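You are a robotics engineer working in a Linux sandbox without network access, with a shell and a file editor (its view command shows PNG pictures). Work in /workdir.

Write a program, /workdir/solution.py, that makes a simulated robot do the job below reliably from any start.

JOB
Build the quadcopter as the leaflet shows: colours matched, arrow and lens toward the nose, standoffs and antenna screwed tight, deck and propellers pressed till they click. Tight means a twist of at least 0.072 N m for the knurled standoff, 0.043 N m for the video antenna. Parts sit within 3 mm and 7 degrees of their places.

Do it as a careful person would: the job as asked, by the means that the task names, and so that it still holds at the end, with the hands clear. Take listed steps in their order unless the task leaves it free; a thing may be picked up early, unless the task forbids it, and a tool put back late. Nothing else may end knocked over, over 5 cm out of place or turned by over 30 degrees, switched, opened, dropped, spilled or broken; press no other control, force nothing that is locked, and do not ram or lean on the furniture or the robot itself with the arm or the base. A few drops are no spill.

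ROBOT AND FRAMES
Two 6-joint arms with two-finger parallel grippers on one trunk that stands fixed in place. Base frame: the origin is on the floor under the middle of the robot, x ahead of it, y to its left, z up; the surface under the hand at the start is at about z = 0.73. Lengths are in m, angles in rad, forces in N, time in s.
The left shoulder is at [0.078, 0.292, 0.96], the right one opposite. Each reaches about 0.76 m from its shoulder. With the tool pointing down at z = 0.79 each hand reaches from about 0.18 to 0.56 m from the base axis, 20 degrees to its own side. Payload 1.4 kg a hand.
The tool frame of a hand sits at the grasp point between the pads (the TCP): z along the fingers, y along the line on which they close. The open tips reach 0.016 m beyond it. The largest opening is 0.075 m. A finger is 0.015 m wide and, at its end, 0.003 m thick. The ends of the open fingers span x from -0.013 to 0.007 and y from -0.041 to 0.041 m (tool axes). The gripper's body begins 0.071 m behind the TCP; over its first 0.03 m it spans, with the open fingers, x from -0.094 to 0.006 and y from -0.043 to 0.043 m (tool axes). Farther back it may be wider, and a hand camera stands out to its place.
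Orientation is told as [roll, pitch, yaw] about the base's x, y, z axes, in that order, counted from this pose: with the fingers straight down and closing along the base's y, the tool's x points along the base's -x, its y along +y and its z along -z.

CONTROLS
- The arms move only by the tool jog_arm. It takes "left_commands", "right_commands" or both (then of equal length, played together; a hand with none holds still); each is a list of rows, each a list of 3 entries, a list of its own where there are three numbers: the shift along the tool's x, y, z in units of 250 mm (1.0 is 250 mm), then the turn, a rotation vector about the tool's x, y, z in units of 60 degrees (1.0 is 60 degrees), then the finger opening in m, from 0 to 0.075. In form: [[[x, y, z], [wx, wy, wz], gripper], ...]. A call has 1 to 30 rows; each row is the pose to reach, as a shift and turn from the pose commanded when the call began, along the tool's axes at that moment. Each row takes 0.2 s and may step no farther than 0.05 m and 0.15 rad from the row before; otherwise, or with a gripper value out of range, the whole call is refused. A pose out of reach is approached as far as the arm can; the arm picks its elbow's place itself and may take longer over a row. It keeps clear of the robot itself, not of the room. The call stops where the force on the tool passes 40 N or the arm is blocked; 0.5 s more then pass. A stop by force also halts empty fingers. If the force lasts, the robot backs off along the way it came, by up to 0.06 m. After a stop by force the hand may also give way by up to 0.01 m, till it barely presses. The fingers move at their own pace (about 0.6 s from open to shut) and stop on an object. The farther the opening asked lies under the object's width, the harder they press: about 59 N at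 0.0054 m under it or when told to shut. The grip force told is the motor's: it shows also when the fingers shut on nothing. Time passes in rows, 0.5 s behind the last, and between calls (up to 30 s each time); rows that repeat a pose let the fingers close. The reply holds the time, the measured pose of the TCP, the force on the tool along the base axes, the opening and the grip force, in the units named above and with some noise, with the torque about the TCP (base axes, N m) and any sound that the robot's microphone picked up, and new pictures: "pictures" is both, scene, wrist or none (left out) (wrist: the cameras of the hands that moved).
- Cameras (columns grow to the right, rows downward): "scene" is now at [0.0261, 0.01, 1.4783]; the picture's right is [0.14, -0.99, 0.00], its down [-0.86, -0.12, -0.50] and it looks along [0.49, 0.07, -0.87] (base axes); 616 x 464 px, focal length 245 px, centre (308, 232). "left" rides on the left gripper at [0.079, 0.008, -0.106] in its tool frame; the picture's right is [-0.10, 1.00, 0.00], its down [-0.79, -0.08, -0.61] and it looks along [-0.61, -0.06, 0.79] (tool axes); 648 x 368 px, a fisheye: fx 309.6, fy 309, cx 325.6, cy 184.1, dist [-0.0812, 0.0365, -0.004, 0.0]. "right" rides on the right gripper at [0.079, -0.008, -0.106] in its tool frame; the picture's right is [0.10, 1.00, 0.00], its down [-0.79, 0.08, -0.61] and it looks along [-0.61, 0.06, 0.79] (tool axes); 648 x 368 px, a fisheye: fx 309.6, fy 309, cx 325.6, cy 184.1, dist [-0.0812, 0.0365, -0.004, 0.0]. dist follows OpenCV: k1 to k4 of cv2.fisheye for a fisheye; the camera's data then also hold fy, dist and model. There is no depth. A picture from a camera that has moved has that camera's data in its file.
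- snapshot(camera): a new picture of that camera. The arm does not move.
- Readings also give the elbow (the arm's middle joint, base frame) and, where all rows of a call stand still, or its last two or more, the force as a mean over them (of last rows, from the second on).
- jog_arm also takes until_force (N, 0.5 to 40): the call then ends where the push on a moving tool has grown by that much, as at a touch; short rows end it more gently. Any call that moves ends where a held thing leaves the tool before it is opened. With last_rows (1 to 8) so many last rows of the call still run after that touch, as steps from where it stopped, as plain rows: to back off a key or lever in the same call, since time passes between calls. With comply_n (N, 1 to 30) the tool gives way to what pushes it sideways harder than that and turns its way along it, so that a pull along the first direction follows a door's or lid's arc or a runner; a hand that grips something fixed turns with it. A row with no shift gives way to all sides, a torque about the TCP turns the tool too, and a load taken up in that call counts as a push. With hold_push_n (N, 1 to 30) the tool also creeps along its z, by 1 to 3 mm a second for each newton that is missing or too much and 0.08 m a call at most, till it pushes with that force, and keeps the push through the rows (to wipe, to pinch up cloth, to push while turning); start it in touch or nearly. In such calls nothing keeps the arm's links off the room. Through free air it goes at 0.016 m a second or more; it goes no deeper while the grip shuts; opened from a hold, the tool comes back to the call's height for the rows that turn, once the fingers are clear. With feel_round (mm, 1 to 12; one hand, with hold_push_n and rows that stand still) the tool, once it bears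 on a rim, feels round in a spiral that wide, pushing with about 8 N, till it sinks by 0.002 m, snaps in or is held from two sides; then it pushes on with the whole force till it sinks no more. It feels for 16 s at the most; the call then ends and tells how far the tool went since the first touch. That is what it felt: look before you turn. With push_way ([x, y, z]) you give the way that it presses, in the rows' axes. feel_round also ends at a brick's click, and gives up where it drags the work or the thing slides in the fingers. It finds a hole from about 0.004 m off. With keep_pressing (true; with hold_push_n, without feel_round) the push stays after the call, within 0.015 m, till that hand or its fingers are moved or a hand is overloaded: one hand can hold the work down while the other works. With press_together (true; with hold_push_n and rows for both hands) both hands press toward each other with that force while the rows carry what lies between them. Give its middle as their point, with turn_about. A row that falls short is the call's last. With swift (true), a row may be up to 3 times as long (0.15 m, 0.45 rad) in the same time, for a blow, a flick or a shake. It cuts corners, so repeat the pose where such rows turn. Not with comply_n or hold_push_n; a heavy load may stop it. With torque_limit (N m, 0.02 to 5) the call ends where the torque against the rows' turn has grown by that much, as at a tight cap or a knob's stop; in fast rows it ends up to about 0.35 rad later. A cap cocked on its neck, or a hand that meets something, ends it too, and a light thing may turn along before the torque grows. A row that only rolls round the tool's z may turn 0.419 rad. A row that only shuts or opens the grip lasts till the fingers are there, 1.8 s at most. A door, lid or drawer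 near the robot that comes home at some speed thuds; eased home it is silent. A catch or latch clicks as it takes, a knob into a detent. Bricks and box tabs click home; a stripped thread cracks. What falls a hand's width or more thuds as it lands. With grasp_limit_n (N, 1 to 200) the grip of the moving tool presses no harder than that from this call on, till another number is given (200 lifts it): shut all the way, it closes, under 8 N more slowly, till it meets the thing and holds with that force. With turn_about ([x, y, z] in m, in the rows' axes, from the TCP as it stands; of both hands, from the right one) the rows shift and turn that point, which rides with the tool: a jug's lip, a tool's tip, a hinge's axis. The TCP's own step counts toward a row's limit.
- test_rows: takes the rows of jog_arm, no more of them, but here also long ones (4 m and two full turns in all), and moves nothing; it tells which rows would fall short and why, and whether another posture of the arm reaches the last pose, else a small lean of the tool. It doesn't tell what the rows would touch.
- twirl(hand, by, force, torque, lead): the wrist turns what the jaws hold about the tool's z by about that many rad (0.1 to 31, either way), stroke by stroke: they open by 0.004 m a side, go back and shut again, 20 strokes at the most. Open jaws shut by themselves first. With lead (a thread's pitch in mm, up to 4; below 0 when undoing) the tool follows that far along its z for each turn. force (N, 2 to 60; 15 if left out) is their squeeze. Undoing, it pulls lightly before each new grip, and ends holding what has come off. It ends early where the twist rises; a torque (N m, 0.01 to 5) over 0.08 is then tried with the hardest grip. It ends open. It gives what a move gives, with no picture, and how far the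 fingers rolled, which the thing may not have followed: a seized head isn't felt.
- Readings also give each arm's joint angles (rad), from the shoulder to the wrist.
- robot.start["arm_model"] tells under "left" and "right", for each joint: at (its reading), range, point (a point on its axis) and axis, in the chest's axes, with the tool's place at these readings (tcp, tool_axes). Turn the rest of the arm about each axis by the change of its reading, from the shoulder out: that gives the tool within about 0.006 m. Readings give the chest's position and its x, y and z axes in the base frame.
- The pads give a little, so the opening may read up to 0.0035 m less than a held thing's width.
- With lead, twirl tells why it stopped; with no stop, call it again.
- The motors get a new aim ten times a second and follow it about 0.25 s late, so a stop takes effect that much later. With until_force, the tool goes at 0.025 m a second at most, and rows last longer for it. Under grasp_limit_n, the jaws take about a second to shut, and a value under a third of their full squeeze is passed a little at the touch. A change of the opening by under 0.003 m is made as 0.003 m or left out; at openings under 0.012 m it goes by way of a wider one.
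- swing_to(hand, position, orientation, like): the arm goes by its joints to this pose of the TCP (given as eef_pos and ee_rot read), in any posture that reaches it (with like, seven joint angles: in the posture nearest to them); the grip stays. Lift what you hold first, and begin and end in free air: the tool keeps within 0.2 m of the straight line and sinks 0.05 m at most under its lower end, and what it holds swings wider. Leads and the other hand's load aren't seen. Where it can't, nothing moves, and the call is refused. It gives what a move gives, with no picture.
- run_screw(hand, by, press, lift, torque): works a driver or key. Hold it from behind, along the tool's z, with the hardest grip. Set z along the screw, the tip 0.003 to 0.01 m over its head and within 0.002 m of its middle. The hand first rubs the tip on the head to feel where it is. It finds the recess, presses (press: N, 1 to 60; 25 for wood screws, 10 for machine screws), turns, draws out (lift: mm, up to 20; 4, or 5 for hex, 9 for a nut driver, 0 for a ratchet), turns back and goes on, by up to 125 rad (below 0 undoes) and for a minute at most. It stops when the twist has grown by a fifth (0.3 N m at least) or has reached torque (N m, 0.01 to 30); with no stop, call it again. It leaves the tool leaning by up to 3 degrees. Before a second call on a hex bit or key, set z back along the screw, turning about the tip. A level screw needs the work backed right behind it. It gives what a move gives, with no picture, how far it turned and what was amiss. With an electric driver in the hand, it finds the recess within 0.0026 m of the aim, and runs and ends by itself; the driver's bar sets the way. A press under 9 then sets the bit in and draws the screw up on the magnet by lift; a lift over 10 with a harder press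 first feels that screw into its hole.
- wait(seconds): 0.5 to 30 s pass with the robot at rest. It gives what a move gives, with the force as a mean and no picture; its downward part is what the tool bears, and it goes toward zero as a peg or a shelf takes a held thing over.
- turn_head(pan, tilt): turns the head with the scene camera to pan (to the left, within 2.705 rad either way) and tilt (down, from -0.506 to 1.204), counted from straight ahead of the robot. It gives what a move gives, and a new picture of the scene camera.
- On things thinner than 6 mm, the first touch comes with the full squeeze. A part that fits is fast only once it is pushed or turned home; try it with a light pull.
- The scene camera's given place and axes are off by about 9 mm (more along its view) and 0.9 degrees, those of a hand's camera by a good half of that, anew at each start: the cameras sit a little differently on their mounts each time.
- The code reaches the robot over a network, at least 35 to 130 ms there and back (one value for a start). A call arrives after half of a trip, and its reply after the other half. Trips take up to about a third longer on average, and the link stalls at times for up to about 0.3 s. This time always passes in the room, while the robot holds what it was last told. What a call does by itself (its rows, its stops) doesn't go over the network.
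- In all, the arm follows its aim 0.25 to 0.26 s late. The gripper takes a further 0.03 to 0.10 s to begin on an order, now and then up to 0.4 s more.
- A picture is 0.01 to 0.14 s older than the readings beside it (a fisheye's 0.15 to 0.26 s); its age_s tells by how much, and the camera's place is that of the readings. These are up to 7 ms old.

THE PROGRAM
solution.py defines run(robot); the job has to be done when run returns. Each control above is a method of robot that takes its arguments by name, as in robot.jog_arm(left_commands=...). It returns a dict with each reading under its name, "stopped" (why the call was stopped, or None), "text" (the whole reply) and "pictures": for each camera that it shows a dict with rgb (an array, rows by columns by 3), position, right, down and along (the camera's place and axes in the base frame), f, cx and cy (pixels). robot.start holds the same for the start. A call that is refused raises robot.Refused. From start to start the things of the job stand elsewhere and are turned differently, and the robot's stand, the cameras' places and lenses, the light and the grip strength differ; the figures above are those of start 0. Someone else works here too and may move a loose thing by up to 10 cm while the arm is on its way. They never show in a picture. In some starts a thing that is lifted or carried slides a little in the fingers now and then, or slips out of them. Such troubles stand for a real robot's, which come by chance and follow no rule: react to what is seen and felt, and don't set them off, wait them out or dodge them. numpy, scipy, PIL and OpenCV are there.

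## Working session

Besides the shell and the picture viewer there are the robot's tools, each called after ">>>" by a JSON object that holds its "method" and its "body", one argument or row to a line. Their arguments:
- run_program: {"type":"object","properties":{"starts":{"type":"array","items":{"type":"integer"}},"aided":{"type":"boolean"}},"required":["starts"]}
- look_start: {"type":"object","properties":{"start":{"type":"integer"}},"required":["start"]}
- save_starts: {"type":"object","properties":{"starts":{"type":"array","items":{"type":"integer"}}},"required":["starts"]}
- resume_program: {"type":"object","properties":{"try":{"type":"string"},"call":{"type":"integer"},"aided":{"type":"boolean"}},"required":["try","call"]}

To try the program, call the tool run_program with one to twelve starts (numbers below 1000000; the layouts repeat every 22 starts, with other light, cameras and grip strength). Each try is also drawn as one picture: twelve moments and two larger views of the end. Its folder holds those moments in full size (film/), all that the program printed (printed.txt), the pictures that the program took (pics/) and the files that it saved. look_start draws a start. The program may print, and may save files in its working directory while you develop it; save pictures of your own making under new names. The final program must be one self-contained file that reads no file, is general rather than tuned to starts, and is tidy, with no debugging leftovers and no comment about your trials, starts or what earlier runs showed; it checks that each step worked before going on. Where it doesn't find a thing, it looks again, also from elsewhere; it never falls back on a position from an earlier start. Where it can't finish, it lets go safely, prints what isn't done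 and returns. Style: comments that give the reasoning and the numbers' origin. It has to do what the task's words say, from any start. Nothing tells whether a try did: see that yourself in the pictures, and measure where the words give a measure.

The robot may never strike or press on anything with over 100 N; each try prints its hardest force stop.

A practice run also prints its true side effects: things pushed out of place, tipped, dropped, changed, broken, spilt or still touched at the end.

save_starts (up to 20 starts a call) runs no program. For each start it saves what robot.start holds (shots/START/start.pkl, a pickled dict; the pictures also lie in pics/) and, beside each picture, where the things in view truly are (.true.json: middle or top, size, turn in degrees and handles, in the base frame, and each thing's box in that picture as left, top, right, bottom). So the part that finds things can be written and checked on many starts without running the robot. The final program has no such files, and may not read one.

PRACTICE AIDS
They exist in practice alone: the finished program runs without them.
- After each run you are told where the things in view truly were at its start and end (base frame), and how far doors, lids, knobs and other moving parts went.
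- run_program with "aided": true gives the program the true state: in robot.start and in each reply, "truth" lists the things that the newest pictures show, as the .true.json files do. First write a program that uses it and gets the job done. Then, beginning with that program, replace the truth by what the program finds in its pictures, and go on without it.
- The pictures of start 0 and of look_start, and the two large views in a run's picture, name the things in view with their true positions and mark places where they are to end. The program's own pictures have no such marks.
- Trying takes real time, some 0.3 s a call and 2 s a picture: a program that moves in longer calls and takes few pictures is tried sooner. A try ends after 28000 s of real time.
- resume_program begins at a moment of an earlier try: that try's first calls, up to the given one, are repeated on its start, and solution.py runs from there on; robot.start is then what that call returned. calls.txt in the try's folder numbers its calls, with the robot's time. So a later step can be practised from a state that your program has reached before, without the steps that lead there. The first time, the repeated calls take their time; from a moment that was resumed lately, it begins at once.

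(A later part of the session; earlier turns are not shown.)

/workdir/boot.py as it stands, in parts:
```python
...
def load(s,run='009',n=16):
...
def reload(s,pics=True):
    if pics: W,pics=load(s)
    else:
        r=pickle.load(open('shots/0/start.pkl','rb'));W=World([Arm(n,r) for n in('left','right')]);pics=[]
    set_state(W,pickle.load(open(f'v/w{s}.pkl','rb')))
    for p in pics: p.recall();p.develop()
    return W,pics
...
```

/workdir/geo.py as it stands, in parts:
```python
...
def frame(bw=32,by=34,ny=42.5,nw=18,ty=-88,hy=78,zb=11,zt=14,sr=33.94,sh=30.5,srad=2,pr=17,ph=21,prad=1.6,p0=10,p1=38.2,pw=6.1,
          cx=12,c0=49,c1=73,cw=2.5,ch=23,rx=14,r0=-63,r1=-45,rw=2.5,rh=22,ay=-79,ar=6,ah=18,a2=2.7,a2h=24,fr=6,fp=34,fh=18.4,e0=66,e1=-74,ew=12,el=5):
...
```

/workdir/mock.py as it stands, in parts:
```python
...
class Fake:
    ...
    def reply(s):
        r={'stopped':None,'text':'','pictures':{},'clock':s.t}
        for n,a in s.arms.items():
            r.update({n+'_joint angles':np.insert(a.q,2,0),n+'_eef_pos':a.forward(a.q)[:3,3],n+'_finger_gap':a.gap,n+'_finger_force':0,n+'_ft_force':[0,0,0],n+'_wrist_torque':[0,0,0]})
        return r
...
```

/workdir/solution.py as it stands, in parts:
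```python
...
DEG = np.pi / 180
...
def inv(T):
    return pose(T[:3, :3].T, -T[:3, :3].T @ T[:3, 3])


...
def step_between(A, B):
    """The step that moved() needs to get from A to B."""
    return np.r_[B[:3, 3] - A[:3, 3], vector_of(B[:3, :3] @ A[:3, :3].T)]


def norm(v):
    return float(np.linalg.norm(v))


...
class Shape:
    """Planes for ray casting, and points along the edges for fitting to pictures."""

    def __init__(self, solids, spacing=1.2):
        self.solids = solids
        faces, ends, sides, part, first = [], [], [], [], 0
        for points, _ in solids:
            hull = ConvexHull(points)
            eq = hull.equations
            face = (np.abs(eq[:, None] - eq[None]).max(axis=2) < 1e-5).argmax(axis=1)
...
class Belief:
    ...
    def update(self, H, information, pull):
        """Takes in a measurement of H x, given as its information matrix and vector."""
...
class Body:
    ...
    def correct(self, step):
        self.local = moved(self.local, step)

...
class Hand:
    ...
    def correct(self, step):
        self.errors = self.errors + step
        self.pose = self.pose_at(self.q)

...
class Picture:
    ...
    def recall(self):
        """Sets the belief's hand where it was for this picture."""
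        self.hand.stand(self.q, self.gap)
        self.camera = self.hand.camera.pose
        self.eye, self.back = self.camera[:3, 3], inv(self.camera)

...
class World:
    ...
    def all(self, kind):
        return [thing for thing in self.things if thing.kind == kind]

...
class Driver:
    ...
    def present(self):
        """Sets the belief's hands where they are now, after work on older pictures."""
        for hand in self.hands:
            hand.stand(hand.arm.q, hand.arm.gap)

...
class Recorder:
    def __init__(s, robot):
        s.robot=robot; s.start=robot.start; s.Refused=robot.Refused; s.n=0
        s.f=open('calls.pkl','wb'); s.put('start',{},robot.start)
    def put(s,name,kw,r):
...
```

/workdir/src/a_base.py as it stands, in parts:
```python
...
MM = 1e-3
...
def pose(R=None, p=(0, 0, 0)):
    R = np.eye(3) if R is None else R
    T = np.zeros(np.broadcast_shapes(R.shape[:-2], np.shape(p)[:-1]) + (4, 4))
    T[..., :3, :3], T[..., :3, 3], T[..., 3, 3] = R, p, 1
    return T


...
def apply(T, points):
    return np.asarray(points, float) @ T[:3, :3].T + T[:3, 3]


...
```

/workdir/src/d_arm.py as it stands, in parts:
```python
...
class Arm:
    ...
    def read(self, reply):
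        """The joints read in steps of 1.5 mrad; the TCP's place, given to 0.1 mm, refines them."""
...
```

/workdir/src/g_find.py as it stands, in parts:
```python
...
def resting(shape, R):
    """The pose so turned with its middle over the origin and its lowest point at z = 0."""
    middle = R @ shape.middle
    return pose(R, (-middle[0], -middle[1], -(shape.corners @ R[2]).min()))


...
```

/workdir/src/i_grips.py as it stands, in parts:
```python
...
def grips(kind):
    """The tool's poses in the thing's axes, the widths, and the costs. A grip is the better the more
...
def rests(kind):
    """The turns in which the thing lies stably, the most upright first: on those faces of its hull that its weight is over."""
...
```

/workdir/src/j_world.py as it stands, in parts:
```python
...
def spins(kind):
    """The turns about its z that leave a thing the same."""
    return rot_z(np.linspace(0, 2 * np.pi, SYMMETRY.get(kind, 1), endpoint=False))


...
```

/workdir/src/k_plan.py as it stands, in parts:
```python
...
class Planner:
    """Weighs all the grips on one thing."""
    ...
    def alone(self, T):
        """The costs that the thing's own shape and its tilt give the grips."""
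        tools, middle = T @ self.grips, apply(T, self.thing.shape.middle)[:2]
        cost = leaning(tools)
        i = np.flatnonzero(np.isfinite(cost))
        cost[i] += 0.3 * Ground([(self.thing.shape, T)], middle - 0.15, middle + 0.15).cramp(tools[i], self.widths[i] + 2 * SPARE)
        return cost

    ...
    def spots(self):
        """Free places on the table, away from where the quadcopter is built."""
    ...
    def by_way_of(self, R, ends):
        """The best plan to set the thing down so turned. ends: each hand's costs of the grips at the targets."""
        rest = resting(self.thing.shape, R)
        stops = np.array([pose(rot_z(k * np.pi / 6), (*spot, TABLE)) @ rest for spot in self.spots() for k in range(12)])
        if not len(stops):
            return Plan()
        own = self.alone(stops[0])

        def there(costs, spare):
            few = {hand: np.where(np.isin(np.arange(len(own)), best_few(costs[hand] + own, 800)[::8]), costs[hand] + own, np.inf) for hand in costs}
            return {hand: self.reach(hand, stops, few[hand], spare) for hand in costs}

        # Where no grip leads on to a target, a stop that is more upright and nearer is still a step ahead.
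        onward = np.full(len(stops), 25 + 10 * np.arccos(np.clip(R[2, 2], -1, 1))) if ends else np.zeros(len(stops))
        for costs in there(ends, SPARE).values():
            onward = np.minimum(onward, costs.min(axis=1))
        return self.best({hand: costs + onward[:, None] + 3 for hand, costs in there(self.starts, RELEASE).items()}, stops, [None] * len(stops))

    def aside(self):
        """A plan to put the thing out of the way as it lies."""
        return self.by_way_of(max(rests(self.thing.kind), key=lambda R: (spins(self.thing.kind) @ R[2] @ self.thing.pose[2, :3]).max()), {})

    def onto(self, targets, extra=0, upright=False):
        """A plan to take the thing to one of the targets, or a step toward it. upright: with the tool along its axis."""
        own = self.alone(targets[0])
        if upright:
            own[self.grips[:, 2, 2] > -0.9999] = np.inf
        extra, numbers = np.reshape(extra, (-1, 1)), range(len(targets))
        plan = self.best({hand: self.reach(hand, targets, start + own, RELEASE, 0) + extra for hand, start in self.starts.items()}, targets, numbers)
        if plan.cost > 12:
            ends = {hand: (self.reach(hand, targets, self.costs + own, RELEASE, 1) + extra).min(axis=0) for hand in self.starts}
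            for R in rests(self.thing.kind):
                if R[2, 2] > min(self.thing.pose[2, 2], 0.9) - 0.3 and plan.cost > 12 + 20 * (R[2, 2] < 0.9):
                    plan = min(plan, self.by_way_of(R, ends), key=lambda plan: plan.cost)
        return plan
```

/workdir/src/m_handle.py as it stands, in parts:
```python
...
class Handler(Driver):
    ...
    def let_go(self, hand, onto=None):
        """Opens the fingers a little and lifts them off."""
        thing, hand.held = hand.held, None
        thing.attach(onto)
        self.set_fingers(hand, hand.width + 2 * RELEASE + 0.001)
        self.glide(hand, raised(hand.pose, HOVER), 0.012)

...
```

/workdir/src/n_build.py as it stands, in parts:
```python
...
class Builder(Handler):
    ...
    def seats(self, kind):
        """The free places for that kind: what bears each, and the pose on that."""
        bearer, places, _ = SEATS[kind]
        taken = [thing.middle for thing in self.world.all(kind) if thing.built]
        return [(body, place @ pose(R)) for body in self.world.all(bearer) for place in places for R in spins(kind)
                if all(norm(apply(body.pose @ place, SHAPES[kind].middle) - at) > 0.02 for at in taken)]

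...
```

```bash
cd /workdir && cat > t4.py <<'E'
exec(open('boot.py').read())
for s in (57,58):
    W,_=reload(s,False)
    W.site=W.frame.pose
    for t in W.all('standoff'):
        P=Planner(W,t)
        print(s,t.middle,t.pose[:3,2],t.quality,[ (c.min().round(1),np.isfinite(c).sum()) for c in P.starts.values()], len(P.spots()))
print([R[2] for R in rests('standoff')], len(grips('standoff')[0]))
E
./py t4.py
```

```text
57 [ 0.42 -0.22  0.74] [ 0.55 -0.83  0.  ] 0.8022691587437454 [(np.float64(5.2), np.int64(39)), (np.float64(1.9), np.int64(518))] 7
57 [ 0.48 -0.26  0.74] [ 0.94 -0.34  0.  ] 0.7354064888853626 [(np.float64(inf), np.int64(0)), (np.float64(1.9), np.int64(370))] 7
57 [ 0.45 -0.03  0.74] [-0.99  0.15 -0.  ] 0.8047813419581935 [(np.float64(2.2), np.int64(199)), (np.float64(2.0), np.int64(234))] 7
57 [ 0.29 -0.37  0.74] [ 0.88  0.47 -0.  ] 0.61475395008458 [(np.float64(inf), np.int64(0)), (np.float64(2.2), np.int64(77))] 7
58 [ 0.37 -0.07  0.74] [ 0.77 -0.63 -0.  ] 0.7915146625189227 [(np.float64(2.0), np.int64(309)), (np.float64(1.9), np.int64(573))] 7
58 [ 0.46 -0.31  0.74] [-0.97 -0.25 -0.  ] 0.7152413780357458 [(np.float64(inf), np.int64(0)), (np.float64(1.9), np.int64(428))] 7
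58 [ 0.55 -0.08  0.74] [-0.62  0.78 -0.  ] 0.7656850837154159 [(np.float64(4.3), np.int64(24)), (np.float64(2.8), np.int64(182))] 7
58 [ 0.45 -0.43  0.74] [ 0.97  0.25 -0.  ] 0.6086877706719976 [(np.float64(inf), np.int64(0)), (np.float64(7.9), np.int64(20))] 7
[array([0., 0., 1.]), array([ 0.71, -0.71,  0.  ])] 23246
```

```bash
cd /workdir && head -30 runs/009_start58/calls.txt | cut -c1-200 && python3 - <<'E'
import re
p='src/k_plan.py';s=open(p).read()
s=s.replace('''        rest = resting(self.thing.shape, R)
        stops''','''        rest = resting(self.thing.shape, R)
        stops''')
s=s.replace('''    def aside(self):
        """A plan to put the thing out of the way as it lies."""
        return self.by_way_of(max(rests(self.thing.kind), key=lambda R: (spins(self.thing.kind) @ R[2] @ self.thing.pose[2, :3]).max()), {})
''','''    def rests(self):
        """The ways in which the thing can lie, each as near to its present turn as its symmetry allows."""
        return [max(R @ spins(self.thing.kind), key=lambda R: R[2] @ self.thing.pose[2, :3]) for R in rests(self.thing.kind)]

    def aside(self):
        """A plan to put the thing out of the way as it lies."""
        return self.by_way_of(max(self.rests(), key=lambda R: R[2] @ self.thing.pose[2, :3]), {})
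''')
s=s.replace('''            for R in rests(self.thing.kind):
                if R[2, 2] > min(self.thing.pose[2, 2], 0.9) - 0.3 and plan.cost > 12 + 20 * (R[2, 2] < 0.9):
                    plan = min(plan, self.by_way_of(R, ends), key=lambda plan: plan.cost)
''','''            for k, R in enumerate(self.rests()):
                if k == 1:  # from here on, a grip that sets the thing upright somewhere is good enough
                    righting = self.costs + self.alone(resting(self.thing.shape, rests(self.thing.kind)[0])) + 8
                    ends = {hand: np.minimum(costs, righting) for hand, costs in ends.items()}
                if R[2, 2] > min(self.thing.pose[2, 2], 0.9) - 0.3 and plan.cost > 12 + 12 * (k > 0):
                    plan = min(plan, self.by_way_of(R, ends), key=lambda plan: plan.cost)
''')
open(p,'w').write(s)
E
(timeout 550 ./py mock.py 58 > v/o1.txt 2>&1 & timeout 550 ./py mock.py 57 > v/o2.txt 2>&1; wait; cat v/o1.txt v/o2.txt)
```

```text
1 1.3 s jog_arm
2 2.4 s wait
3 2.5 s snapshot
4 2.7 s snapshot
5 4.1 s jog_arm
6 5.2 s wait
7 6.3 s wait
8 6.4 s snapshot
9 6.5 s snapshot
10 8.4 s jog_arm
11 9.5 s wait
12 9.6 s snapshot
13 9.7 s snapshot
14 11.2 s jog_arm
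15 12.3 s wait
16 12.4 s snapshot
17 12.6 s snapshot
18 15.5 s jog_arm
19 16.6 s wait
20 16.7 s snapshot
21 16.8 s snapshot
22 19.8 s jog_arm
23 20.8 s wait
24 20.9 s snapshot
25 21.1 s snapshot
26 24.0 s jog_arm
27 25.1 s wait
28 25.2 s snapshot
29 25.3 s snapshot
30 27.0 s jog_arm
58 cpu 84 robot 832 495 156 frame:l8/6> r0/5> l0/6> l15/2 site [ 0.31 -0.02] -90 | arm:r15/3 | arm:l19/7 | arm:l22/4 | arm:l7/3 | plate:l0/3 | stand:r45/14> l0/2 | stand:r38/12> l0/2 | stand:r45/13> l0/2 | stand:r30/53> l45/13> l0/2 | board:r8/5 | contr:r30/10> r15/3 | recei:r15/2 | camer:r0/7> r0/2 | anten:r19/8> r0/3 | deck:r29/3 | batte:r0/2 | prope:l8/3 | prope:l30/5 | prope:l30/5 | prope:l7/3
57 cpu 120 robot 888 602 174 frame:l0/5> r0/5> l3/6> l0/5> l0/2 site [ 0.32 -0.02] -70 | arm:r30/4 | arm:l7/3 | arm:l15/3 | arm:l0/3 | plate:l0/3 | stand:r0/46> l0/46> l0/46> l0/46> l0/46> TROUBLE no grip takes the standoff to its place | stand:l0/46> l0/46> l0/46> l0/46> l0/46> TROUBLE no grip takes the standoff to its place | stand:l0/46> l0/46> l0/46> l0/46> l0/46> TROUBLE no grip takes the standoff to its place | stand:l0/46> l0/46> l0/46> l0/46> l0/46> TROUBLE no grip takes the standoff to its place | board:r0/3 | contr:r0/3 | recei:l8/2 | camer:l7/2 | anten:r20/8> l0/3 | deck:l30/3 | batte:r30/3 | prope:l7/3 | prope:l15/4 | prope:l45/6 | prope:l15/4
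```

```bash
cd /workdir && cat > t4.py <<'E'
exec(open('boot.py').read())
for s in (57,58):
    W,_=reload(s,False)
    W.site=W.frame.pose
    for t in W.all('standoff')[:2]:
        P=Planner(W,t);print(t.pose[2,:3])
        up=P.alone(resting(t.shape,np.eye(3)));R=P.rests()[1];ly=P.alone(resting(t.shape,R));print(R[2])
        i=np.flatnonzero(np.isfinite(up+ly))
        for g in i[np.argsort((up+ly+P.costs)[i])][:14]:
            T=resting(t.shape,R)@P.grips[g];print('  ',g,up[g].round(1),ly[g].round(1),P.costs[g].round(1),(apply(P.grips[g],PAD_MIDDLE)/MM).round(1),np.degrees(np.arccos(-T[2,2])).round(),T[2,:3].round(2),[c[g].round(1) for c in P.starts.values()])
E
./py t4.py
```

```text
[ 0.71 -0.71  0.  ]
[ 0.71 -0.71  0.  ]
[-0.71 -0.71  0.  ]
[-0.71 -0.71  0.  ]
[ 0.71 -0.71 -0.  ]
[ 0.71 -0.71  0.  ]
[ 0.71 -0.71 -0.  ]
[ 0.71 -0.71  0.  ]
```

```bash
cd /workdir && sed -i 's/self.alone(resting(self.thing.shape, rests(self.thing.kind)\[0\])) + 8/self.alone(raised(resting(self.thing.shape, rests(self.thing.kind)[0]), TABLE)) + 8/' src/k_plan.py && sed -i 's/P.alone(resting(t.shape,np.eye(3)))/P.alone(raised(resting(t.shape,np.eye(3)),TABLE))/; s/P.alone(resting(t.shape,R))/P.alone(raised(resting(t.shape,R),TABLE))/; s/\[:2\]:/[:1]:/' t4.py && (./py t4.py & timeout 550 ./py mock.py 57 > v/o2.txt 2>&1; wait; cat v/o2.txt)
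```

```text
[ 0.71 -0.71  0.  ]
[ 0.71 -0.71  0.  ]
   18799 2.5 1.5 1.3 [ 3.3 -3.3 16.7] 38.0 [ 0.61  0.   -0.79] [np.float64(inf), np.float64(inf)]
   18798 2.7 1.5 1.1 [ 3.3 -3.3 14.1] 38.0 [ 0.61  0.   -0.79] [np.float64(inf), np.float64(inf)]
   18800 2.5 1.5 1.5 [ 3.3 -3.3 19.3] 38.0 [ 0.61  0.   -0.79] [np.float64(inf), np.float64(inf)]
   18801 2.5 1.5 1.8 [ 3.3 -3.3 21.8] 38.0 [ 0.61  0.   -0.79] [np.float64(inf), np.float64(inf)]
   18802 2.5 1.5 2.2 [ 3.3 -3.3 24.4] 38.0 [ 0.61  0.   -0.79] [np.float64(inf), np.float64(inf)]
   18908 1.9 2.0 2.5 [ 2.3 -2.3 27. ] 45.0 [-0.71 -0.   -0.71] [np.float64(inf), np.float64(inf)]
   18898 1.9 1.9 2.9 [ 3.3 -3.3 27. ] 45.0 [-0.71 -0.   -0.71] [np.float64(inf), np.float64(inf)]
   18803 2.5 1.5 2.8 [ 3.3 -3.3 27. ] 38.0 [ 0.61  0.   -0.79] [np.float64(inf), np.float64(inf)]
   18909 1.9 2.0 3.5 [ 2.3 -2.3 29.6] 45.0 [-0.71 -0.   -0.71] [np.float64(inf), np.float64(inf)]
   18804 2.2 1.2 4.3 [ 3.3 -3.3 29.6] 38.0 [ 0.61  0.   -0.79] [np.float64(inf), np.float64(inf)]
   18899 1.6 1.9 4.4 [ 3.3 -3.3 29.6] 45.0 [-0.71 -0.   -0.71] [np.float64(inf), np.float64(inf)]
[ 0.71 -0.71 -0.  ]
[ 0.71 -0.71  0.  ]
   18799 2.5 1.5 1.3 [ 3.3 -3.3 16.7] 38.0 [ 0.61  0.   -0.79] [np.float64(inf), np.float64(inf)]
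   18798 2.7 1.5 1.1 [ 3.3 -3.3 14.1] 38.0 [ 0.61  0.   -0.79] [np.float64(inf), np.float64(inf)]
   18800 2.5 1.5 1.5 [ 3.3 -3.3 19.3] 38.0 [ 0.61  0.   -0.79] [np.float64(inf), np.float64(inf)]
   18801 2.5 1.5 1.8 [ 3.3 -3.3 21.8] 38.0 [ 0.61  0.   -0.79] [np.float64(inf), np.float64(inf)]
   18802 2.5 1.5 2.2 [ 3.3 -3.3 24.4] 38.0 [ 0.61  0.   -0.79] [np.float64(inf), np.float64(inf)]
   18908 1.9 2.0 2.5 [ 2.3 -2.3 27. ] 45.0 [-0.71 -0.   -0.71] [np.float64(inf), np.float64(inf)]
   18898 1.9 1.9 2.9 [ 3.3 -3.3 27. ] 45.0 [-0.71 -0.   -0.71] [np.float64(inf), np.float64(inf)]
   18803 2.5 1.5 2.8 [ 3.3 -3.3 27. ] 38.0 [ 0.61  0.   -0.79] [np.float64(inf), np.float64(inf)]
   18909 1.9 2.0 3.5 [ 2.3 -2.3 29.6] 45.0 [-0.71 -0.   -0.71] [np.float64(inf), np.float64(inf)]
   18804 2.2 1.2 4.3 [ 3.3 -3.3 29.6] 38.0 [ 0.61  0.   -0.79] [np.float64(inf), np.float64(inf)]
   18899 1.6 1.9 4.4 [ 3.3 -3.3 29.6] 45.0 [-0.71 -0.   -0.71] [np.float64(inf), np.float64(inf)]
57 cpu 97 robot 907 563 165 frame:l0/5> r0/5> l3/6> l0/5> l0/2 site [ 0.32 -0.02] -70 | arm:r30/4 | arm:l7/3 | arm:l15/3 | arm:l0/3 | plate:l0/3 | stand:l15/20> l37/11> l0/2 | stand:r23/21> l37/11> l0/2 | stand:r23/21> l37/11> l0/2 | stand:r23/22> r0/22> r0/22> r0/22> r0/22> TROUBLE no grip takes the standoff to its place | board:r7/4 | contr:l0/3 | recei:l8/2 | camer:l7/2 | anten:r20/8> l0/3 | deck:l30/3 | batte:r30/3 | prope:l7/3 | prope:l15/4 | prope:l45/6 | prope:l15/4
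```

```bash
cd /workdir && cat > devtail.py <<'E'


import pickle, time, traceback
KEEP=('local','errors','found','quality','built','white','q','gap','width')
def state(W):
    B=W.belief.bodies;ix=lambda b:None if b is None else B.index(b)
    return (W.belief.P.astype(np.float32),[{**{k:v for k,v in vars(b).items() if k in KEEP},'_p':ix(getattr(b,'parent',None)),'_h':ix(getattr(b,'held',None))} for b in B],W.table,W.site,
            [{k:v for k,v in vars(h.arm).items()} for h in W.hands])
def set_state(W,st):
    B=W.belief.bodies;W.belief.P=st[0].astype(float);W.table,W.site=st[2:4]
    for b,v in zip(B,st[1]):
        v=dict(v);p=v.pop('_p');h=v.pop('_h',None);vars(b).update(v)
        if hasattr(b,'parent'): b.parent=None if p is None else B[p]
        if hasattr(b,'held'): b.held=None if h is None else B[h]
    for h,a in zip(W.hands,st[4] if len(st)>4 else []): vars(h.arm).update(a)
    for h in W.hands: h.correct(0)
class Recorder:
    def __init__(s, robot, n=0):
        s.robot=robot; s.start=robot.start; s.Refused=robot.Refused; s.n=n; s.clock=0
        s.f=open('calls.pkl','wb'); s.put('start',{},robot.start)
    def put(s,name,kw,r):
        if isinstance(r,dict):
            s.clock=r.get('clock',s.clock)
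            r=dict(r); r['pictures']={c:{**p,'rgb':cv2.imencode('.png',p['rgb'])[1]} for c,p in r.get('pictures',{}).items()}
        pickle.dump((name,kw,r,time.time(),time.process_time(),s.n),s.f); s.f.flush()
    def __getattr__(s,name):
        def call(**kw):
            s.n+=1
            try: r=getattr(s.robot,name)(**kw)
            except s.Refused as e: s.put(name,kw,str(e)); raise
            s.put(name,kw,r); return r
        return call
def fmt(v,k=1,d=1): return '['+' '.join('%.*f'%(d,x) for x in np.ravel(v)/k)+']'
def fstep(d): return fmt(d[:3],MM)+fmt(d[3:],DEG)
class Dev(Builder):
    def __init__(s,robot,resume=None):
        s.lf=open('log.txt','w');s.sf=open('states.pkl','wb')
        super().__init__(Recorder(robot,resume[0] if resume else 0))
        if resume: set_state(s.world,resume[2]);s.note(robot.start)
        fit=s.world.fit
        def logged(body,picture,*a):
            T=inv(picture.hand.pose)@body.pose;f=fit(body,picture,*a);picture.recall()
            if s.loud: s.say('    fit',getattr(body,'kind','fingers'),'q%.2f n%d'%(f.quality,f.count),'SHIFT'*bool(f.shifted),fstep(step_between(T,inv(picture.hand.pose)@body.pose)))
            return f
        s.world.fit=logged;s.loud=bool(resume)
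    def say(s,*a): print(s.robot.n,'%.0f'%s.robot.clock,*a,file=s.lf,flush=True)
    def keep(s,label): pickle.dump((s.robot.n,label,state(s.world)),s.sf);s.sf.flush()
    def note(s,reply):
        if reply.get('stopped'): s.say('  STOP',reply['stopped'][:150])
        for line in reply['text'].split('\n') if 'text' in reply else []:
            if 'sound' in line or 'heard' in line or 'click' in line: s.say('  SOUND',line[:150])
        return super().note(reply)
    def look(s,hand):
        s.present();s.keep('look '+hand.name);s.say('  look',hand.name,'gap %.1f'%(hand.gap/MM),'F',fmt(hand.arm.force));return super().look(hand)
    def set_up(s):
        super().set_up();s.loud=True;s.say('found',', '.join('%s %.2f'%(t.kind,t.quality) for t in s.world.things if t.quality<.62))
    def pick(s,thing,weigh):
        s.keep('pick '+thing.kind)
        def w(p):
            plan=weigh(p)
            if plan.hand: s.say(' plan',thing.kind,fmt(thing.middle,MM,0),plan.hand.name,'lean %.0f cost %.1f'%(np.degrees(np.arccos(-(thing.pose@plan.grip)[2,2])),plan.cost),'to',plan.number,fmt(plan.goal[:3,3],MM,0),'pad',fmt(apply(plan.grip,PAD_MIDDLE),MM))
            return plan
        plan=super().pick(thing,w);s.say(' picked, gap %.1f of %.1f'%(plan.hand.gap/MM,plan.width/MM));s.keep('picked '+thing.kind);return plan
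    def inspect(s,hand,bearer):
        p=super().inspect(hand,bearer)
        if hand.held:
            k=hand.held.kind;c=[(b.pose@pl) for b,pl in s.seats(k)]
            if c:
                T=min(c,key=lambda T:norm(step_between(T,hand.held.pose)*[1,1,0,.05,.05,.05]));s.say('   off seat',fstep(step_between(T,hand.held.pose)))
        return p
    def step(s,label,f,*a):
        s.keep('step '+label);s.say('STEP',label)
        try: f(*a);return True
        except Trouble as e:
            s.say('TROUBLE',e);print(label,e)
            for h in s.hands:
                if h.held: s.let_go(h)
def resume_state(run,n):
    f=open('/workdir/runs/%s/states.pkl'%run,'rb');out=None
    while True:
        try: c=pickle.load(f)
        except EOFError: return out
        if c[0]==n: out=c
E
cat > ex.py <<'E'
def run(robot):
    D=Dev(robot);D.set_up()
    if not D.step('frame',D.place_frame): return
    for k in STEPS[:5]:
        if not D.step(k,D.install,k): break
    D.keep('end')
E
cat > mk <<'E'
#!/bin/bash
cd /workdir; cat src/*.py devtail.py ${1:-ex.py} > solution.py; python3 -m py_compile solution.py
E
chmod +x mk; ./mk
```

```text
(no output)
```

>>> {"method": "run_program", "body": {
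  "starts": [58,57,62,44]
}}

```text
start 58: the program ran to its end; ended at 291 s after 175 calls; force stops 0; side effects: none; picture: runs/010_start58/film.png
truly, at the start (base frame, m): quadcopter frame middle [0.492, 0.033, 0.745], turned -95.0 degrees; red motor arm middle [0.327, 0.328, 0.748], turned 158.0 degrees; blue motor arm middle [0.465, 0.306, 0.754], turned 89.0 degrees; red motor arm middle [0.331, 0.095, 0.748], turned 96.0 degrees; blue motor arm middle [0.559, 0.164, 0.748], turned -159.0 degrees; arm clamp plate middle [0.281, -0.083, 0.743], turned 13.0 degrees; green power board middle [0.543, -0.261, 0.734], turned 66.0 degrees; flight controller middle [0.33, -0.436, 0.736], turned -18.0 degrees; nose camera middle [0.419, -0.055, 0.741], turned 69.0 degrees; radio receiver middle [0.431, -0.273, 0.739], turned 3.0 degrees; small flight battery middle [0.333, -0.27, 0.743], turned 56.0 degrees; red propeller middle [0.37, 0.498, 0.739], turned 1.0 degrees; blue propeller middle [0.627, 0.316, 0.739], turned -6.0 degrees; red propeller middle [0.636, 0.399, 0.739], turned -18.0 degrees; blue propeller middle [0.439, 0.454, 0.739], turned 173.0 degrees; knurled standoff middle [0.437, -0.436, 0.736], turned 104.0 degrees
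truly, at the end (base frame, m): quadcopter frame middle [0.296, -0.022, 0.745], turned -92.0 degrees; red motor arm middle [0.249, 0.034, 0.747], turned 132.0 degrees; blue motor arm middle [0.465, 0.306, 0.754], turned 89.0 degrees; red motor arm middle [0.355, -0.076, 0.754], turned -44.0 degrees; blue motor arm middle [0.356, 0.031, 0.754], turned 45.0 degrees; arm clamp plate middle [0.415, 0.155, 0.743], turned 0.0 degrees; green power board middle [0.543, -0.261, 0.734], turned 66.0 degrees; flight controller middle [0.33, -0.436, 0.736], turned -18.0 degrees; nose camera middle [0.419, -0.055, 0.741], turned 69.0 degrees; radio receiver middle [0.431, -0.273, 0.739], turned 3.0 degrees; small flight battery middle [0.333, -0.27, 0.743], turned 56.0 degrees; blue propeller middle [0.627, 0.316, 0.739], turned -6.0 degrees; red propeller middle [0.636, 0.399, 0.739], turned -18.0 degrees; knurled standoff middle [0.437, -0.436, 0.736], turned 104.0 degrees; knurled standoff middle [0.328, -0.171, 0.736], turned -134.0 degrees; knurled standoff middle [0.448, -0.31, 0.736], turned 105.0 degrees
blue arm the frame isn't where it was

start 57: the program ran to its end; ended at 107 s after 61 calls; force stops 0; side effects: none; picture: runs/010_start57/film.png
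truly, at the start (base frame, m): quadcopter frame middle [0.414, 0.174, 0.745], turned -171.0 degrees; red motor arm middle [0.297, 0.262, 0.748], turned 58.0 degrees; blue motor arm middle [0.343, 0.402, 0.748], turned 27.0 degrees; red motor arm middle [0.481, 0.359, 0.754], turned 99.0 degrees; blue motor arm middle [0.561, 0.187, 0.748], turned 49.0 degrees; arm clamp plate middle [0.374, -0.073, 0.745], turned -23.0 degrees; green power board middle [0.417, 0.026, 0.734], turned -81.0 degrees; flight controller middle [0.337, 0.025, 0.736], turned 66.0 degrees; nose camera middle [0.294, -0.034, 0.741], turned 51.0 degrees; radio receiver middle [0.468, 0.026, 0.739], turned -155.0 degrees; small flight battery middle [0.675, -0.3, 0.743], turned -18.0 degrees; red propeller middle [0.436, 0.534, 0.739], turned 171.0 degrees; blue propeller middle [0.722, 0.313, 0.739], turned 175.0 degrees; red propeller middle [0.298, 0.52, 0.739], turned -37.0 degrees; blue propeller middle [0.561, 0.484, 0.739], turned -5.0 degrees; knurled standoff middle [0.489, -0.253, 0.736], turned -110.0 degrees
truly, at the end (base frame, m): quadcopter frame middle [0.414, 0.174, 0.745], turned -171.0 degrees; red motor arm middle [0.297, 0.262, 0.748], turned 58.0 degrees; blue motor arm middle [0.343, 0.402, 0.748], turned 27.0 degrees; red motor arm middle [0.481, 0.359, 0.754], turned 99.0 degrees; blue motor arm middle [0.561, 0.187, 0.748], turned 49.0 degrees; arm clamp plate middle [0.374, -0.073, 0.745], turned -23.0 degrees; green power board middle [0.416, 0.03, 0.734], turned -81.0 degrees; flight controller middle [0.283, 0.112, 0.736], turned 1.0 degrees; nose camera middle [0.294, -0.034, 0.741], turned 51.0 degrees; radio receiver middle [0.468, 0.026, 0.739], turned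 -155.0 degrees; small flight battery middle [0.675, -0.3, 0.743], turned -18.0 degrees; red propeller middle [0.436, 0.534, 0.739], turned 171.0 degrees; blue propeller middle [0.722, 0.313, 0.739], turned 175.0 degrees; red propeller middle [0.298, 0.52, 0.739], turned -37.0 degrees; blue propeller middle [0.561, 0.484, 0.739], turned -5.0 degrees; knurled standoff middle [0.489, -0.253, 0.736], turned -110.0 degrees
frame the fingers missed the power board

start 62: the program ran to its end; ended at 130 s after 70 calls; force stops 0; side effects: none; picture: runs/010_start62/film.png
truly, at the start (base frame, m): quadcopter frame middle [0.557, -0.085, 0.745], turned 16.0 degrees; red motor arm middle [0.34, 0.056, 0.748], turned 7.0 degrees; blue motor arm middle [0.67, 0.272, 0.748], turned -174.0 degrees; red motor arm middle [0.389, 0.266, 0.748], turned 3.0 degrees; blue motor arm middle [0.555, 0.254, 0.754], turned 90.0 degrees; arm clamp plate middle [0.445, -0.193, 0.751], turned 175.0 degrees; green power board middle [0.402, -0.064, 0.734], turned -173.0 degrees; flight controller middle [0.391, -0.35, 0.736], turned 96.0 degrees; nose camera middle [0.554, -0.369, 0.741], turned -103.0 degrees; radio receiver middle [0.313, -0.113, 0.739], turned -87.0 degrees; small flight battery middle [0.654, -0.346, 0.743], turned 76.0 degrees; red propeller middle [0.394, 0.357, 0.739], turned -26.0 degrees; blue propeller middle [0.389, 0.459, 0.739], turned -166.0 degrees; red propeller middle [0.48, 0.119, 0.739], turned -9.0 degrees; blue propeller middle [0.678, 0.365, 0.739], turned -34.0 degrees; knurled standoff middle [0.338, -0.225, 0.736], turned 144.0 degrees
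truly, at the end (base frame, m): quadcopter frame middle [0.299, -0.075, 0.745], turned 0.0 degrees; red motor arm middle [0.34, 0.056, 0.748], turned 7.0 degrees; blue motor arm middle [0.67, 0.272, 0.748], turned -174.0 degrees; red motor arm middle [0.389, 0.266, 0.748], turned 3.0 degrees; blue motor arm middle [0.555, 0.254, 0.754], turned 90.0 degrees; arm clamp plate middle [0.445, -0.193, 0.751], turned 175.0 degrees; green power board middle [0.402, -0.064, 0.734], turned -173.0 degrees; flight controller middle [0.391, -0.35, 0.736], turned 96.0 degrees; nose camera middle [0.554, -0.369, 0.741], turned -103.0 degrees; radio receiver middle [0.242, 0.111, 0.739], turned 179.0 degrees; small flight battery middle [0.654, -0.346, 0.743], turned 76.0 degrees; red propeller middle [0.394, 0.357, 0.739], turned -26.0 degrees; red propeller middle [0.48, 0.119, 0.739], turned -9.0 degrees; blue propeller middle [0.678, 0.365, 0.739], turned -34.0 degrees; knurled standoff middle [0.338, -0.225, 0.736], turned 144.0 degrees; knurled standoff middle [0.573, -0.49, 0.736], turned -47.0 degrees
frame stopped in row 2 (left hand): the held thing left the tool; the commanded pose is now the measured one

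start 44: the program ran to its end; ended at 382 s after 261 calls; force stops 0; side effects: none; picture: runs/010_start44/film.png
truly, at the start (base frame, m): quadcopter frame middle [0.419, 0.08, 0.745], turned -93.0 degrees; red motor arm middle [0.675, 0.516, 0.748], turned 172.0 degrees; blue motor arm middle [0.349, 0.376, 0.748], turned -159.0 degrees; red motor arm middle [0.476, 0.194, 0.748], turned 89.0 degrees; blue motor arm middle [0.64, 0.387, 0.748], turned 4.0 degrees; arm clamp plate middle [0.364, 0.192, 0.743], turned 51.0 degrees; green power board middle [0.322, -0.055, 0.734], turned -119.0 degrees; flight controller middle [0.627, -0.334, 0.736], turned 48.0 degrees; nose camera middle [0.604, 0.027, 0.741], turned 72.0 degrees; radio receiver middle [0.455, -0.052, 0.739], turned 136.0 degrees; small flight battery middle [0.298, -0.157, 0.743], turned 56.0 degrees; red propeller middle [0.353, 0.442, 0.739], turned -4.0 degrees; blue propeller middle [0.344, 0.529, 0.739], turned -45.0 degrees; red propeller middle [0.476, 0.395, 0.739], turned -121.0 degrees; blue propeller middle [0.649, 0.464, 0.739], turned 177.0 degrees; knurled standoff middle [0.659, -0.233, 0.736], turned -136.0 degrees
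truly, at the end (base frame, m): quadcopter frame middle [0.338, 0.009, 0.745], turned -140.0 degrees; red motor arm middle [0.335, -0.071, 0.754], turned -95.0 degrees; blue motor arm middle [0.265, 0.013, 0.747], turned 174.0 degrees; red motor arm middle [0.346, 0.077, 0.764], turned 86.0 degrees; blue motor arm middle [0.418, -0.001, 0.754], turned -5.0 degrees; arm clamp plate middle [0.339, -0.002, 0.779], turned -140.0 degrees; green power board middle [0.247, -0.065, 0.734], turned 180.0 degrees; flight controller middle [0.627, -0.334, 0.736], turned 48.0 degrees; nose camera middle [0.604, 0.027, 0.741], turned 72.0 degrees; radio receiver middle [0.455, -0.052, 0.739], turned 136.0 degrees; small flight battery middle [0.298, -0.157, 0.743], turned 56.0 degrees; blue propeller middle [0.344, 0.529, 0.739], turned -45.0 degrees; red propeller middle [0.476, 0.395, 0.739], turned -121.0 degrees; blue propeller middle [0.649, 0.464, 0.739], turned 177.0 degrees; knurled standoff middle [0.659, -0.233, 0.736], turned -136.0 degrees; knurled standoff middle [0.425, -0.221, 0.736], turned 98.0 degrees
clamp plate the frame isn't where it was
```

```bash
cd /workdir && cut -c1-150 runs/010_start58/log.txt
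```

```text
33 28 found 
33 28 STEP frame
33 28  plan red arm [340 94 748] left lean 8 cost 5.9 to None [278 81 714] pad [59.6 0.0 20.6]
36 70   look left gap 23.2 F [-0.3 0.9 0.0]
37 70     fit fingers q0.82 n197  [0.0 0.0 0.0][0.0 -0.0 -0.0]
37 70     fit red arm q0.74 n261  [1.3 -0.3 -1.1][-0.1 0.5 0.1]
42 77  picked, gap 15.1 of 15.9
44 82   look left gap 15.1 F [1.2 -0.8 -1.1]
45 82     fit fingers q0.73 n176  [0.0 0.0 0.0][0.0 -0.0 0.0]
45 82     fit red arm q0.80 n258  [1.2 0.4 -0.1][-0.1 0.4 -0.3]
51 89   look left gap 20.0 F [0.1 0.3 -0.7]
52 89     fit fingers q0.69 n215  [0.0 0.0 0.0][0.0 -0.0 0.0]
52 89     fit red arm q0.62 n264  [-0.0 -1.3 -0.4][0.0 0.6 0.3]
52 89  plan standoff [366 -67 736] right lean 0 cost 5.4 to None [347 -179 736] pad [-3.3 -3.3 16.7]
57 106   look right gap 18.6 F [-1.3 -0.7 0.5]
58 106     fit fingers q0.74 n204  [0.0 0.0 0.0][-0.0 -0.0 0.0]
58 106     fit standoff q0.65 n62  [1.5 -0.9 -0.5][0.0 -0.1 0.5]
58 106     fit standoff q0.66 n62  [0.2 -0.1 -0.3][0.0 -0.1 0.4]
58 106     fit standoff q0.60 n68  [-5.6 -0.1 -0.5][0.0 -0.1 0.1]
63 112  picked, gap 10.5 of 12.0
64 116   look right gap 10.5 F [-2.1 -0.8 0.3]
65 116     fit fingers q0.73 n171  [0.0 0.0 0.0][0.0 0.0 0.0]
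65 116     fit standoff q0.62 n59  [-0.9 -0.1 -0.9][0.2 -0.3 -0.2]
71 124   look right gap 16.5 F [0.1 -0.4 -1.3]
72 124     fit fingers q0.75 n209  [0.0 0.0 0.0][-0.0 0.0 0.0]
72 124     fit standoff q0.65 n62  [0.3 -1.5 -0.5][0.0 -0.2 -0.3]
72 124     fit standoff q0.66 n62  [0.1 -0.0 -0.2][0.0 -0.2 0.1]
72 124     fit standoff q0.62 n68  [-5.8 -0.1 -0.3][-0.0 -0.3 -0.3]
72 124  plan clamp plate [288 -83 743] left lean 0 cost 6.3 to None [424 154 730] pad [0.0 0.0 7.4]
76 137   look left gap 64.8 F [0.1 0.2 0.6]
77 137     fit fingers q0.93 n179  [0.0 0.0 0.0][-0.0 -0.0 0.0]
77 137     fit clamp plate q0.77 n307  [-0.4 -0.4 -0.6][0.2 -0.1 0.2]
81 143  picked, gap 56.7 of 58.0
83 149   look left gap 56.7 F [-0.1 -0.3 0.4]
84 149     fit fingers q0.81 n162  [0.0 0.0 0.0][0.0 0.0 0.0]
84 149     fit clamp plate q0.62 n388  [-0.7 -0.0 -0.0][-0.6 -0.5 -0.3]
89 156   look left gap 61.8 F [-0.3 -0.3 -0.8]
90 156     fit fingers q0.89 n179  [0.0 0.0 0.0][-0.0 -0.0 -0.0]
90 156     fit clamp plate q0.85 n302  [0.5 -0.1 -0.1][0.1 -0.1 0.3]
90 156  plan frame [501 32 745] left lean 15 cost 2.4 to 0 [310 -20 730] pad [0.0 0.0 17.3]
92 163   look left gap 70.7 F [-1.7 1.3 0.2]
93 163     fit fingers q0.90 n179  [0.0 0.0 0.0][-0.0 -0.0 -0.0]
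93 163     fit frame q0.79 n829  [-0.5 -1.9 -0.3][0.1 -0.0 0.1]
98 170  picked, gap 62.9 of 64.0
100 176   look left gap 62.9 F [-0.8 1.2 -0.6]
101 176     fit fingers q0.88 n159  [0.0 0.0 0.0][0.0 0.0 -0.0]
101 176     fit frame q0.72 n1075  [0.1 0.1 -0.5][-0.2 0.3 0.1]
107 184   look left gap 68.0 F [0.0 0.1 -0.9]
108 184     fit fingers q0.93 n179  [0.0 0.0 0.0][0.0 0.0 0.0]
108 184     fit frame q0.75 n839  [-0.9 0.7 -0.3][0.1 0.1 -0.3]
108 184 STEP red arm
108 184  plan red arm [312 144 748] right lean 8 cost 3.1 to 0 [311 -21 730] pad [62.8 0.0 20.6]
112 198   look right gap 22.7 F [-1.5 -3.0 0.1]
113 198     fit fingers q0.78 n192  [0.0 0.0 0.0][0.0 -0.0 0.0]
113 198     fit red arm q0.67 n297  [-0.1 2.8 -1.4][-0.3 0.0 -0.1]
118 204  picked, gap 15.1 of 15.9
120 212   look right gap 15.1 F [-0.3 0.0 0.1]
121 212     fit fingers q0.68 n216  [0.0 0.0 0.0][-0.0 0.0 0.0]
121 212     fit red arm q0.70 n214  [0.6 -0.0 -0.9][-0.7 0.1 -0.1]
121 212     fit frame q0.79 n524  [-1.5 -0.3 -0.6][-0.2 -0.1 -0.0]
121 212    off seat [0.4 1.6 41.5][0.2 -0.4 -0.0]
122 214   look right gap 15.1 F [-0.1 -0.1 0.3]
123 214     fit fingers q0.65 n207  [0.0 0.0 0.0][0.0 -0.0 0.0]
123 214     fit red arm q0.72 n200  [0.2 -0.0 -0.5][0.1 0.2 0.0]
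123 214     fit frame q0.80 n590  [0.1 0.2 -0.3][-0.1 0.0 0.0]
123 214    off seat [0.1 2.0 19.9][0.2 0.3 -0.1]
128 220   look right gap 15.1 F [-0.2 -0.5 0.4]
129 220     fit fingers q0.63 n208  [0.0 0.0 0.0][-0.0 -0.0 0.0]
129 220     fit red arm q0.67 n196  [0.1 0.0 -0.3][0.0 0.1 0.0]
129 220     fit frame q0.79 n620 SHIFT [1.4 -0.5 -0.2][-0.1 0.0 0.5]
129 220    off seat [-0.9 0.0 12.1][0.0 0.4 0.5]
130 222   look right gap 15.1 F [-0.1 -0.5 2.9]
131 222     fit fingers q0.57 n209  [0.0 0.0 0.0][-0.0 -0.0 -0.0]
131 222     fit red arm q0.65 n191  [-0.0 0.0 0.1][0.1 -0.0 0.0]
131 222     fit frame q0.80 n675  [-0.0 0.0 -0.0][-0.0 -0.0 0.0]
131 222    off seat [-0.3 -0.4 1.5][-0.2 0.1 0.1]
134 226   look right gap 20.0 F [-0.1 -0.1 -0.9]
135 226     fit fingers q0.68 n199  [0.0 0.0 0.0][0.0 0.0 0.0]
135 226     fit frame q0.75 n755  [-1.0 0.1 -0.3][-0.0 -0.1 0.2]
135 226     fit red arm q0.66 n229  [-0.3 -0.4 -0.1][-0.4 0.1 -0.0]
135 226 STEP red arm
135 226  plan red arm [337 328 748] left lean 0 cost 3.1 to 0 [310 -21 730] pad [62.8 0.0 20.6]
138 236   look left gap 22.4 F [0.6 0.2 0.2]
139 236     fit fingers q0.74 n199  [0.0 0.0 0.0][-0.0 -0.0 -0.0]
139 236     fit red arm q0.86 n254  [-0.4 0.2 -0.8][-0.1 0.3 0.1]
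144 243  picked, gap 14.9 of 15.9
146 248   look left gap 14.9 F [-1.0 1.4 -0.5]
147 248     fit fingers q0.67 n234  [0.0 0.0 0.0][-0.0 -0.0 -0.0]
147 248     fit red arm q0.77 n220  [0.5 -0.1 -0.6][0.1 0.4 0.1]
147 248     fit frame q0.67 n553  [-0.8 -0.8 -0.3][0.2 -0.2 0.2]
147 248    off seat [-2.4 2.5 41.5][0.6 0.6 -0.0]
148 250   look left gap 14.9 F [-0.3 0.5 0.8]
149 250     fit fingers q0.66 n230  [0.0 0.0 0.0][-0.0 -0.0 0.0]
149 250     fit red arm q0.78 n209  [0.1 0.0 -0.1][-0.1 0.0 0.0]
149 250     fit frame q0.70 n486  [-0.2 -0.5 -0.2][0.0 -0.1 0.1]
149 250    off seat [0.1 0.9 19.3][0.3 -0.0 -0.0]
151 253   look left gap 14.9 F [0.9 -0.6 0.6]
152 253     fit fingers q0.63 n228  [0.0 0.0 0.0][-0.0 0.0 0.0]
152 253     fit red arm q0.79 n216  [0.0 -0.0 -0.1][-0.1 0.0 0.0]
152 253     fit frame q0.72 n453  [0.0 -0.4 0.2][-0.0 -0.1 0.0]
152 253    off seat [-0.1 0.1 11.9][0.2 0.1 -0.1]
153 255   look left gap 14.9 F [-0.9 0.9 4.4]
154 255     fit fingers q0.68 n229  [0.0 0.0 0.0][0.0 0.0 0.0]
154 255     fit red arm q0.73 n203  [-0.0 -0.0 -0.1][0.0 -0.0 0.0]
154 255     fit frame q0.72 n417  [-0.0 0.3 0.4][0.0 0.0 -0.0]
154 255    off seat [-0.0 0.4 1.6][0.1 0.0 -0.0]
157 259   look left gap 20.0 F [-0.2 -0.1 -1.2]
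158 259     fit fingers q0.66 n211  [0.0 0.0 0.0][-0.0 0.0 -0.0]
158 259     fit frame q0.62 n878  [-0.6 1.2 -0.6][-0.2 -0.3 -0.1]
158 259     fit red arm q0.61 n195  [0.8 -0.5 0.6][-0.2 -2.2 0.7]
158 259 STEP blue arm
158 259  plan blue arm [569 163 748] left lean 15 cost 3.9 to 0 [310 -21 730] pad [65.9 0.0 20.6]
161 267   look left gap 23.0 F [3.1 -1.1 0.3]
162 267     fit fingers q0.76 n197  [0.0 0.0 0.0][-0.0 -0.0 -0.0]
162 267     fit blue arm q0.79 n194  [-3.0 -0.6 -0.8][0.2 0.0 -0.2]
168 275  picked, gap 14.9 of 15.9
171 286   look left gap 14.9 F [1.6 -0.7 -0.8]
172 286     fit fingers q0.77 n233  [0.0 0.0 0.0][0.0 0.0 0.0]
172 286     fit blue arm q0.71 n333  [-0.5 0.2 0.4][-0.9 0.2 0.5]
172 286     fit frame q0.48 n875  [0.0 0.0 0.0][0.0 0.0 0.0]
172 286     fit frame q0.49 n875  [0.0 0.0 0.0][0.0 0.0 0.0]
172 286 TROUBLE the frame isn't where it was
```

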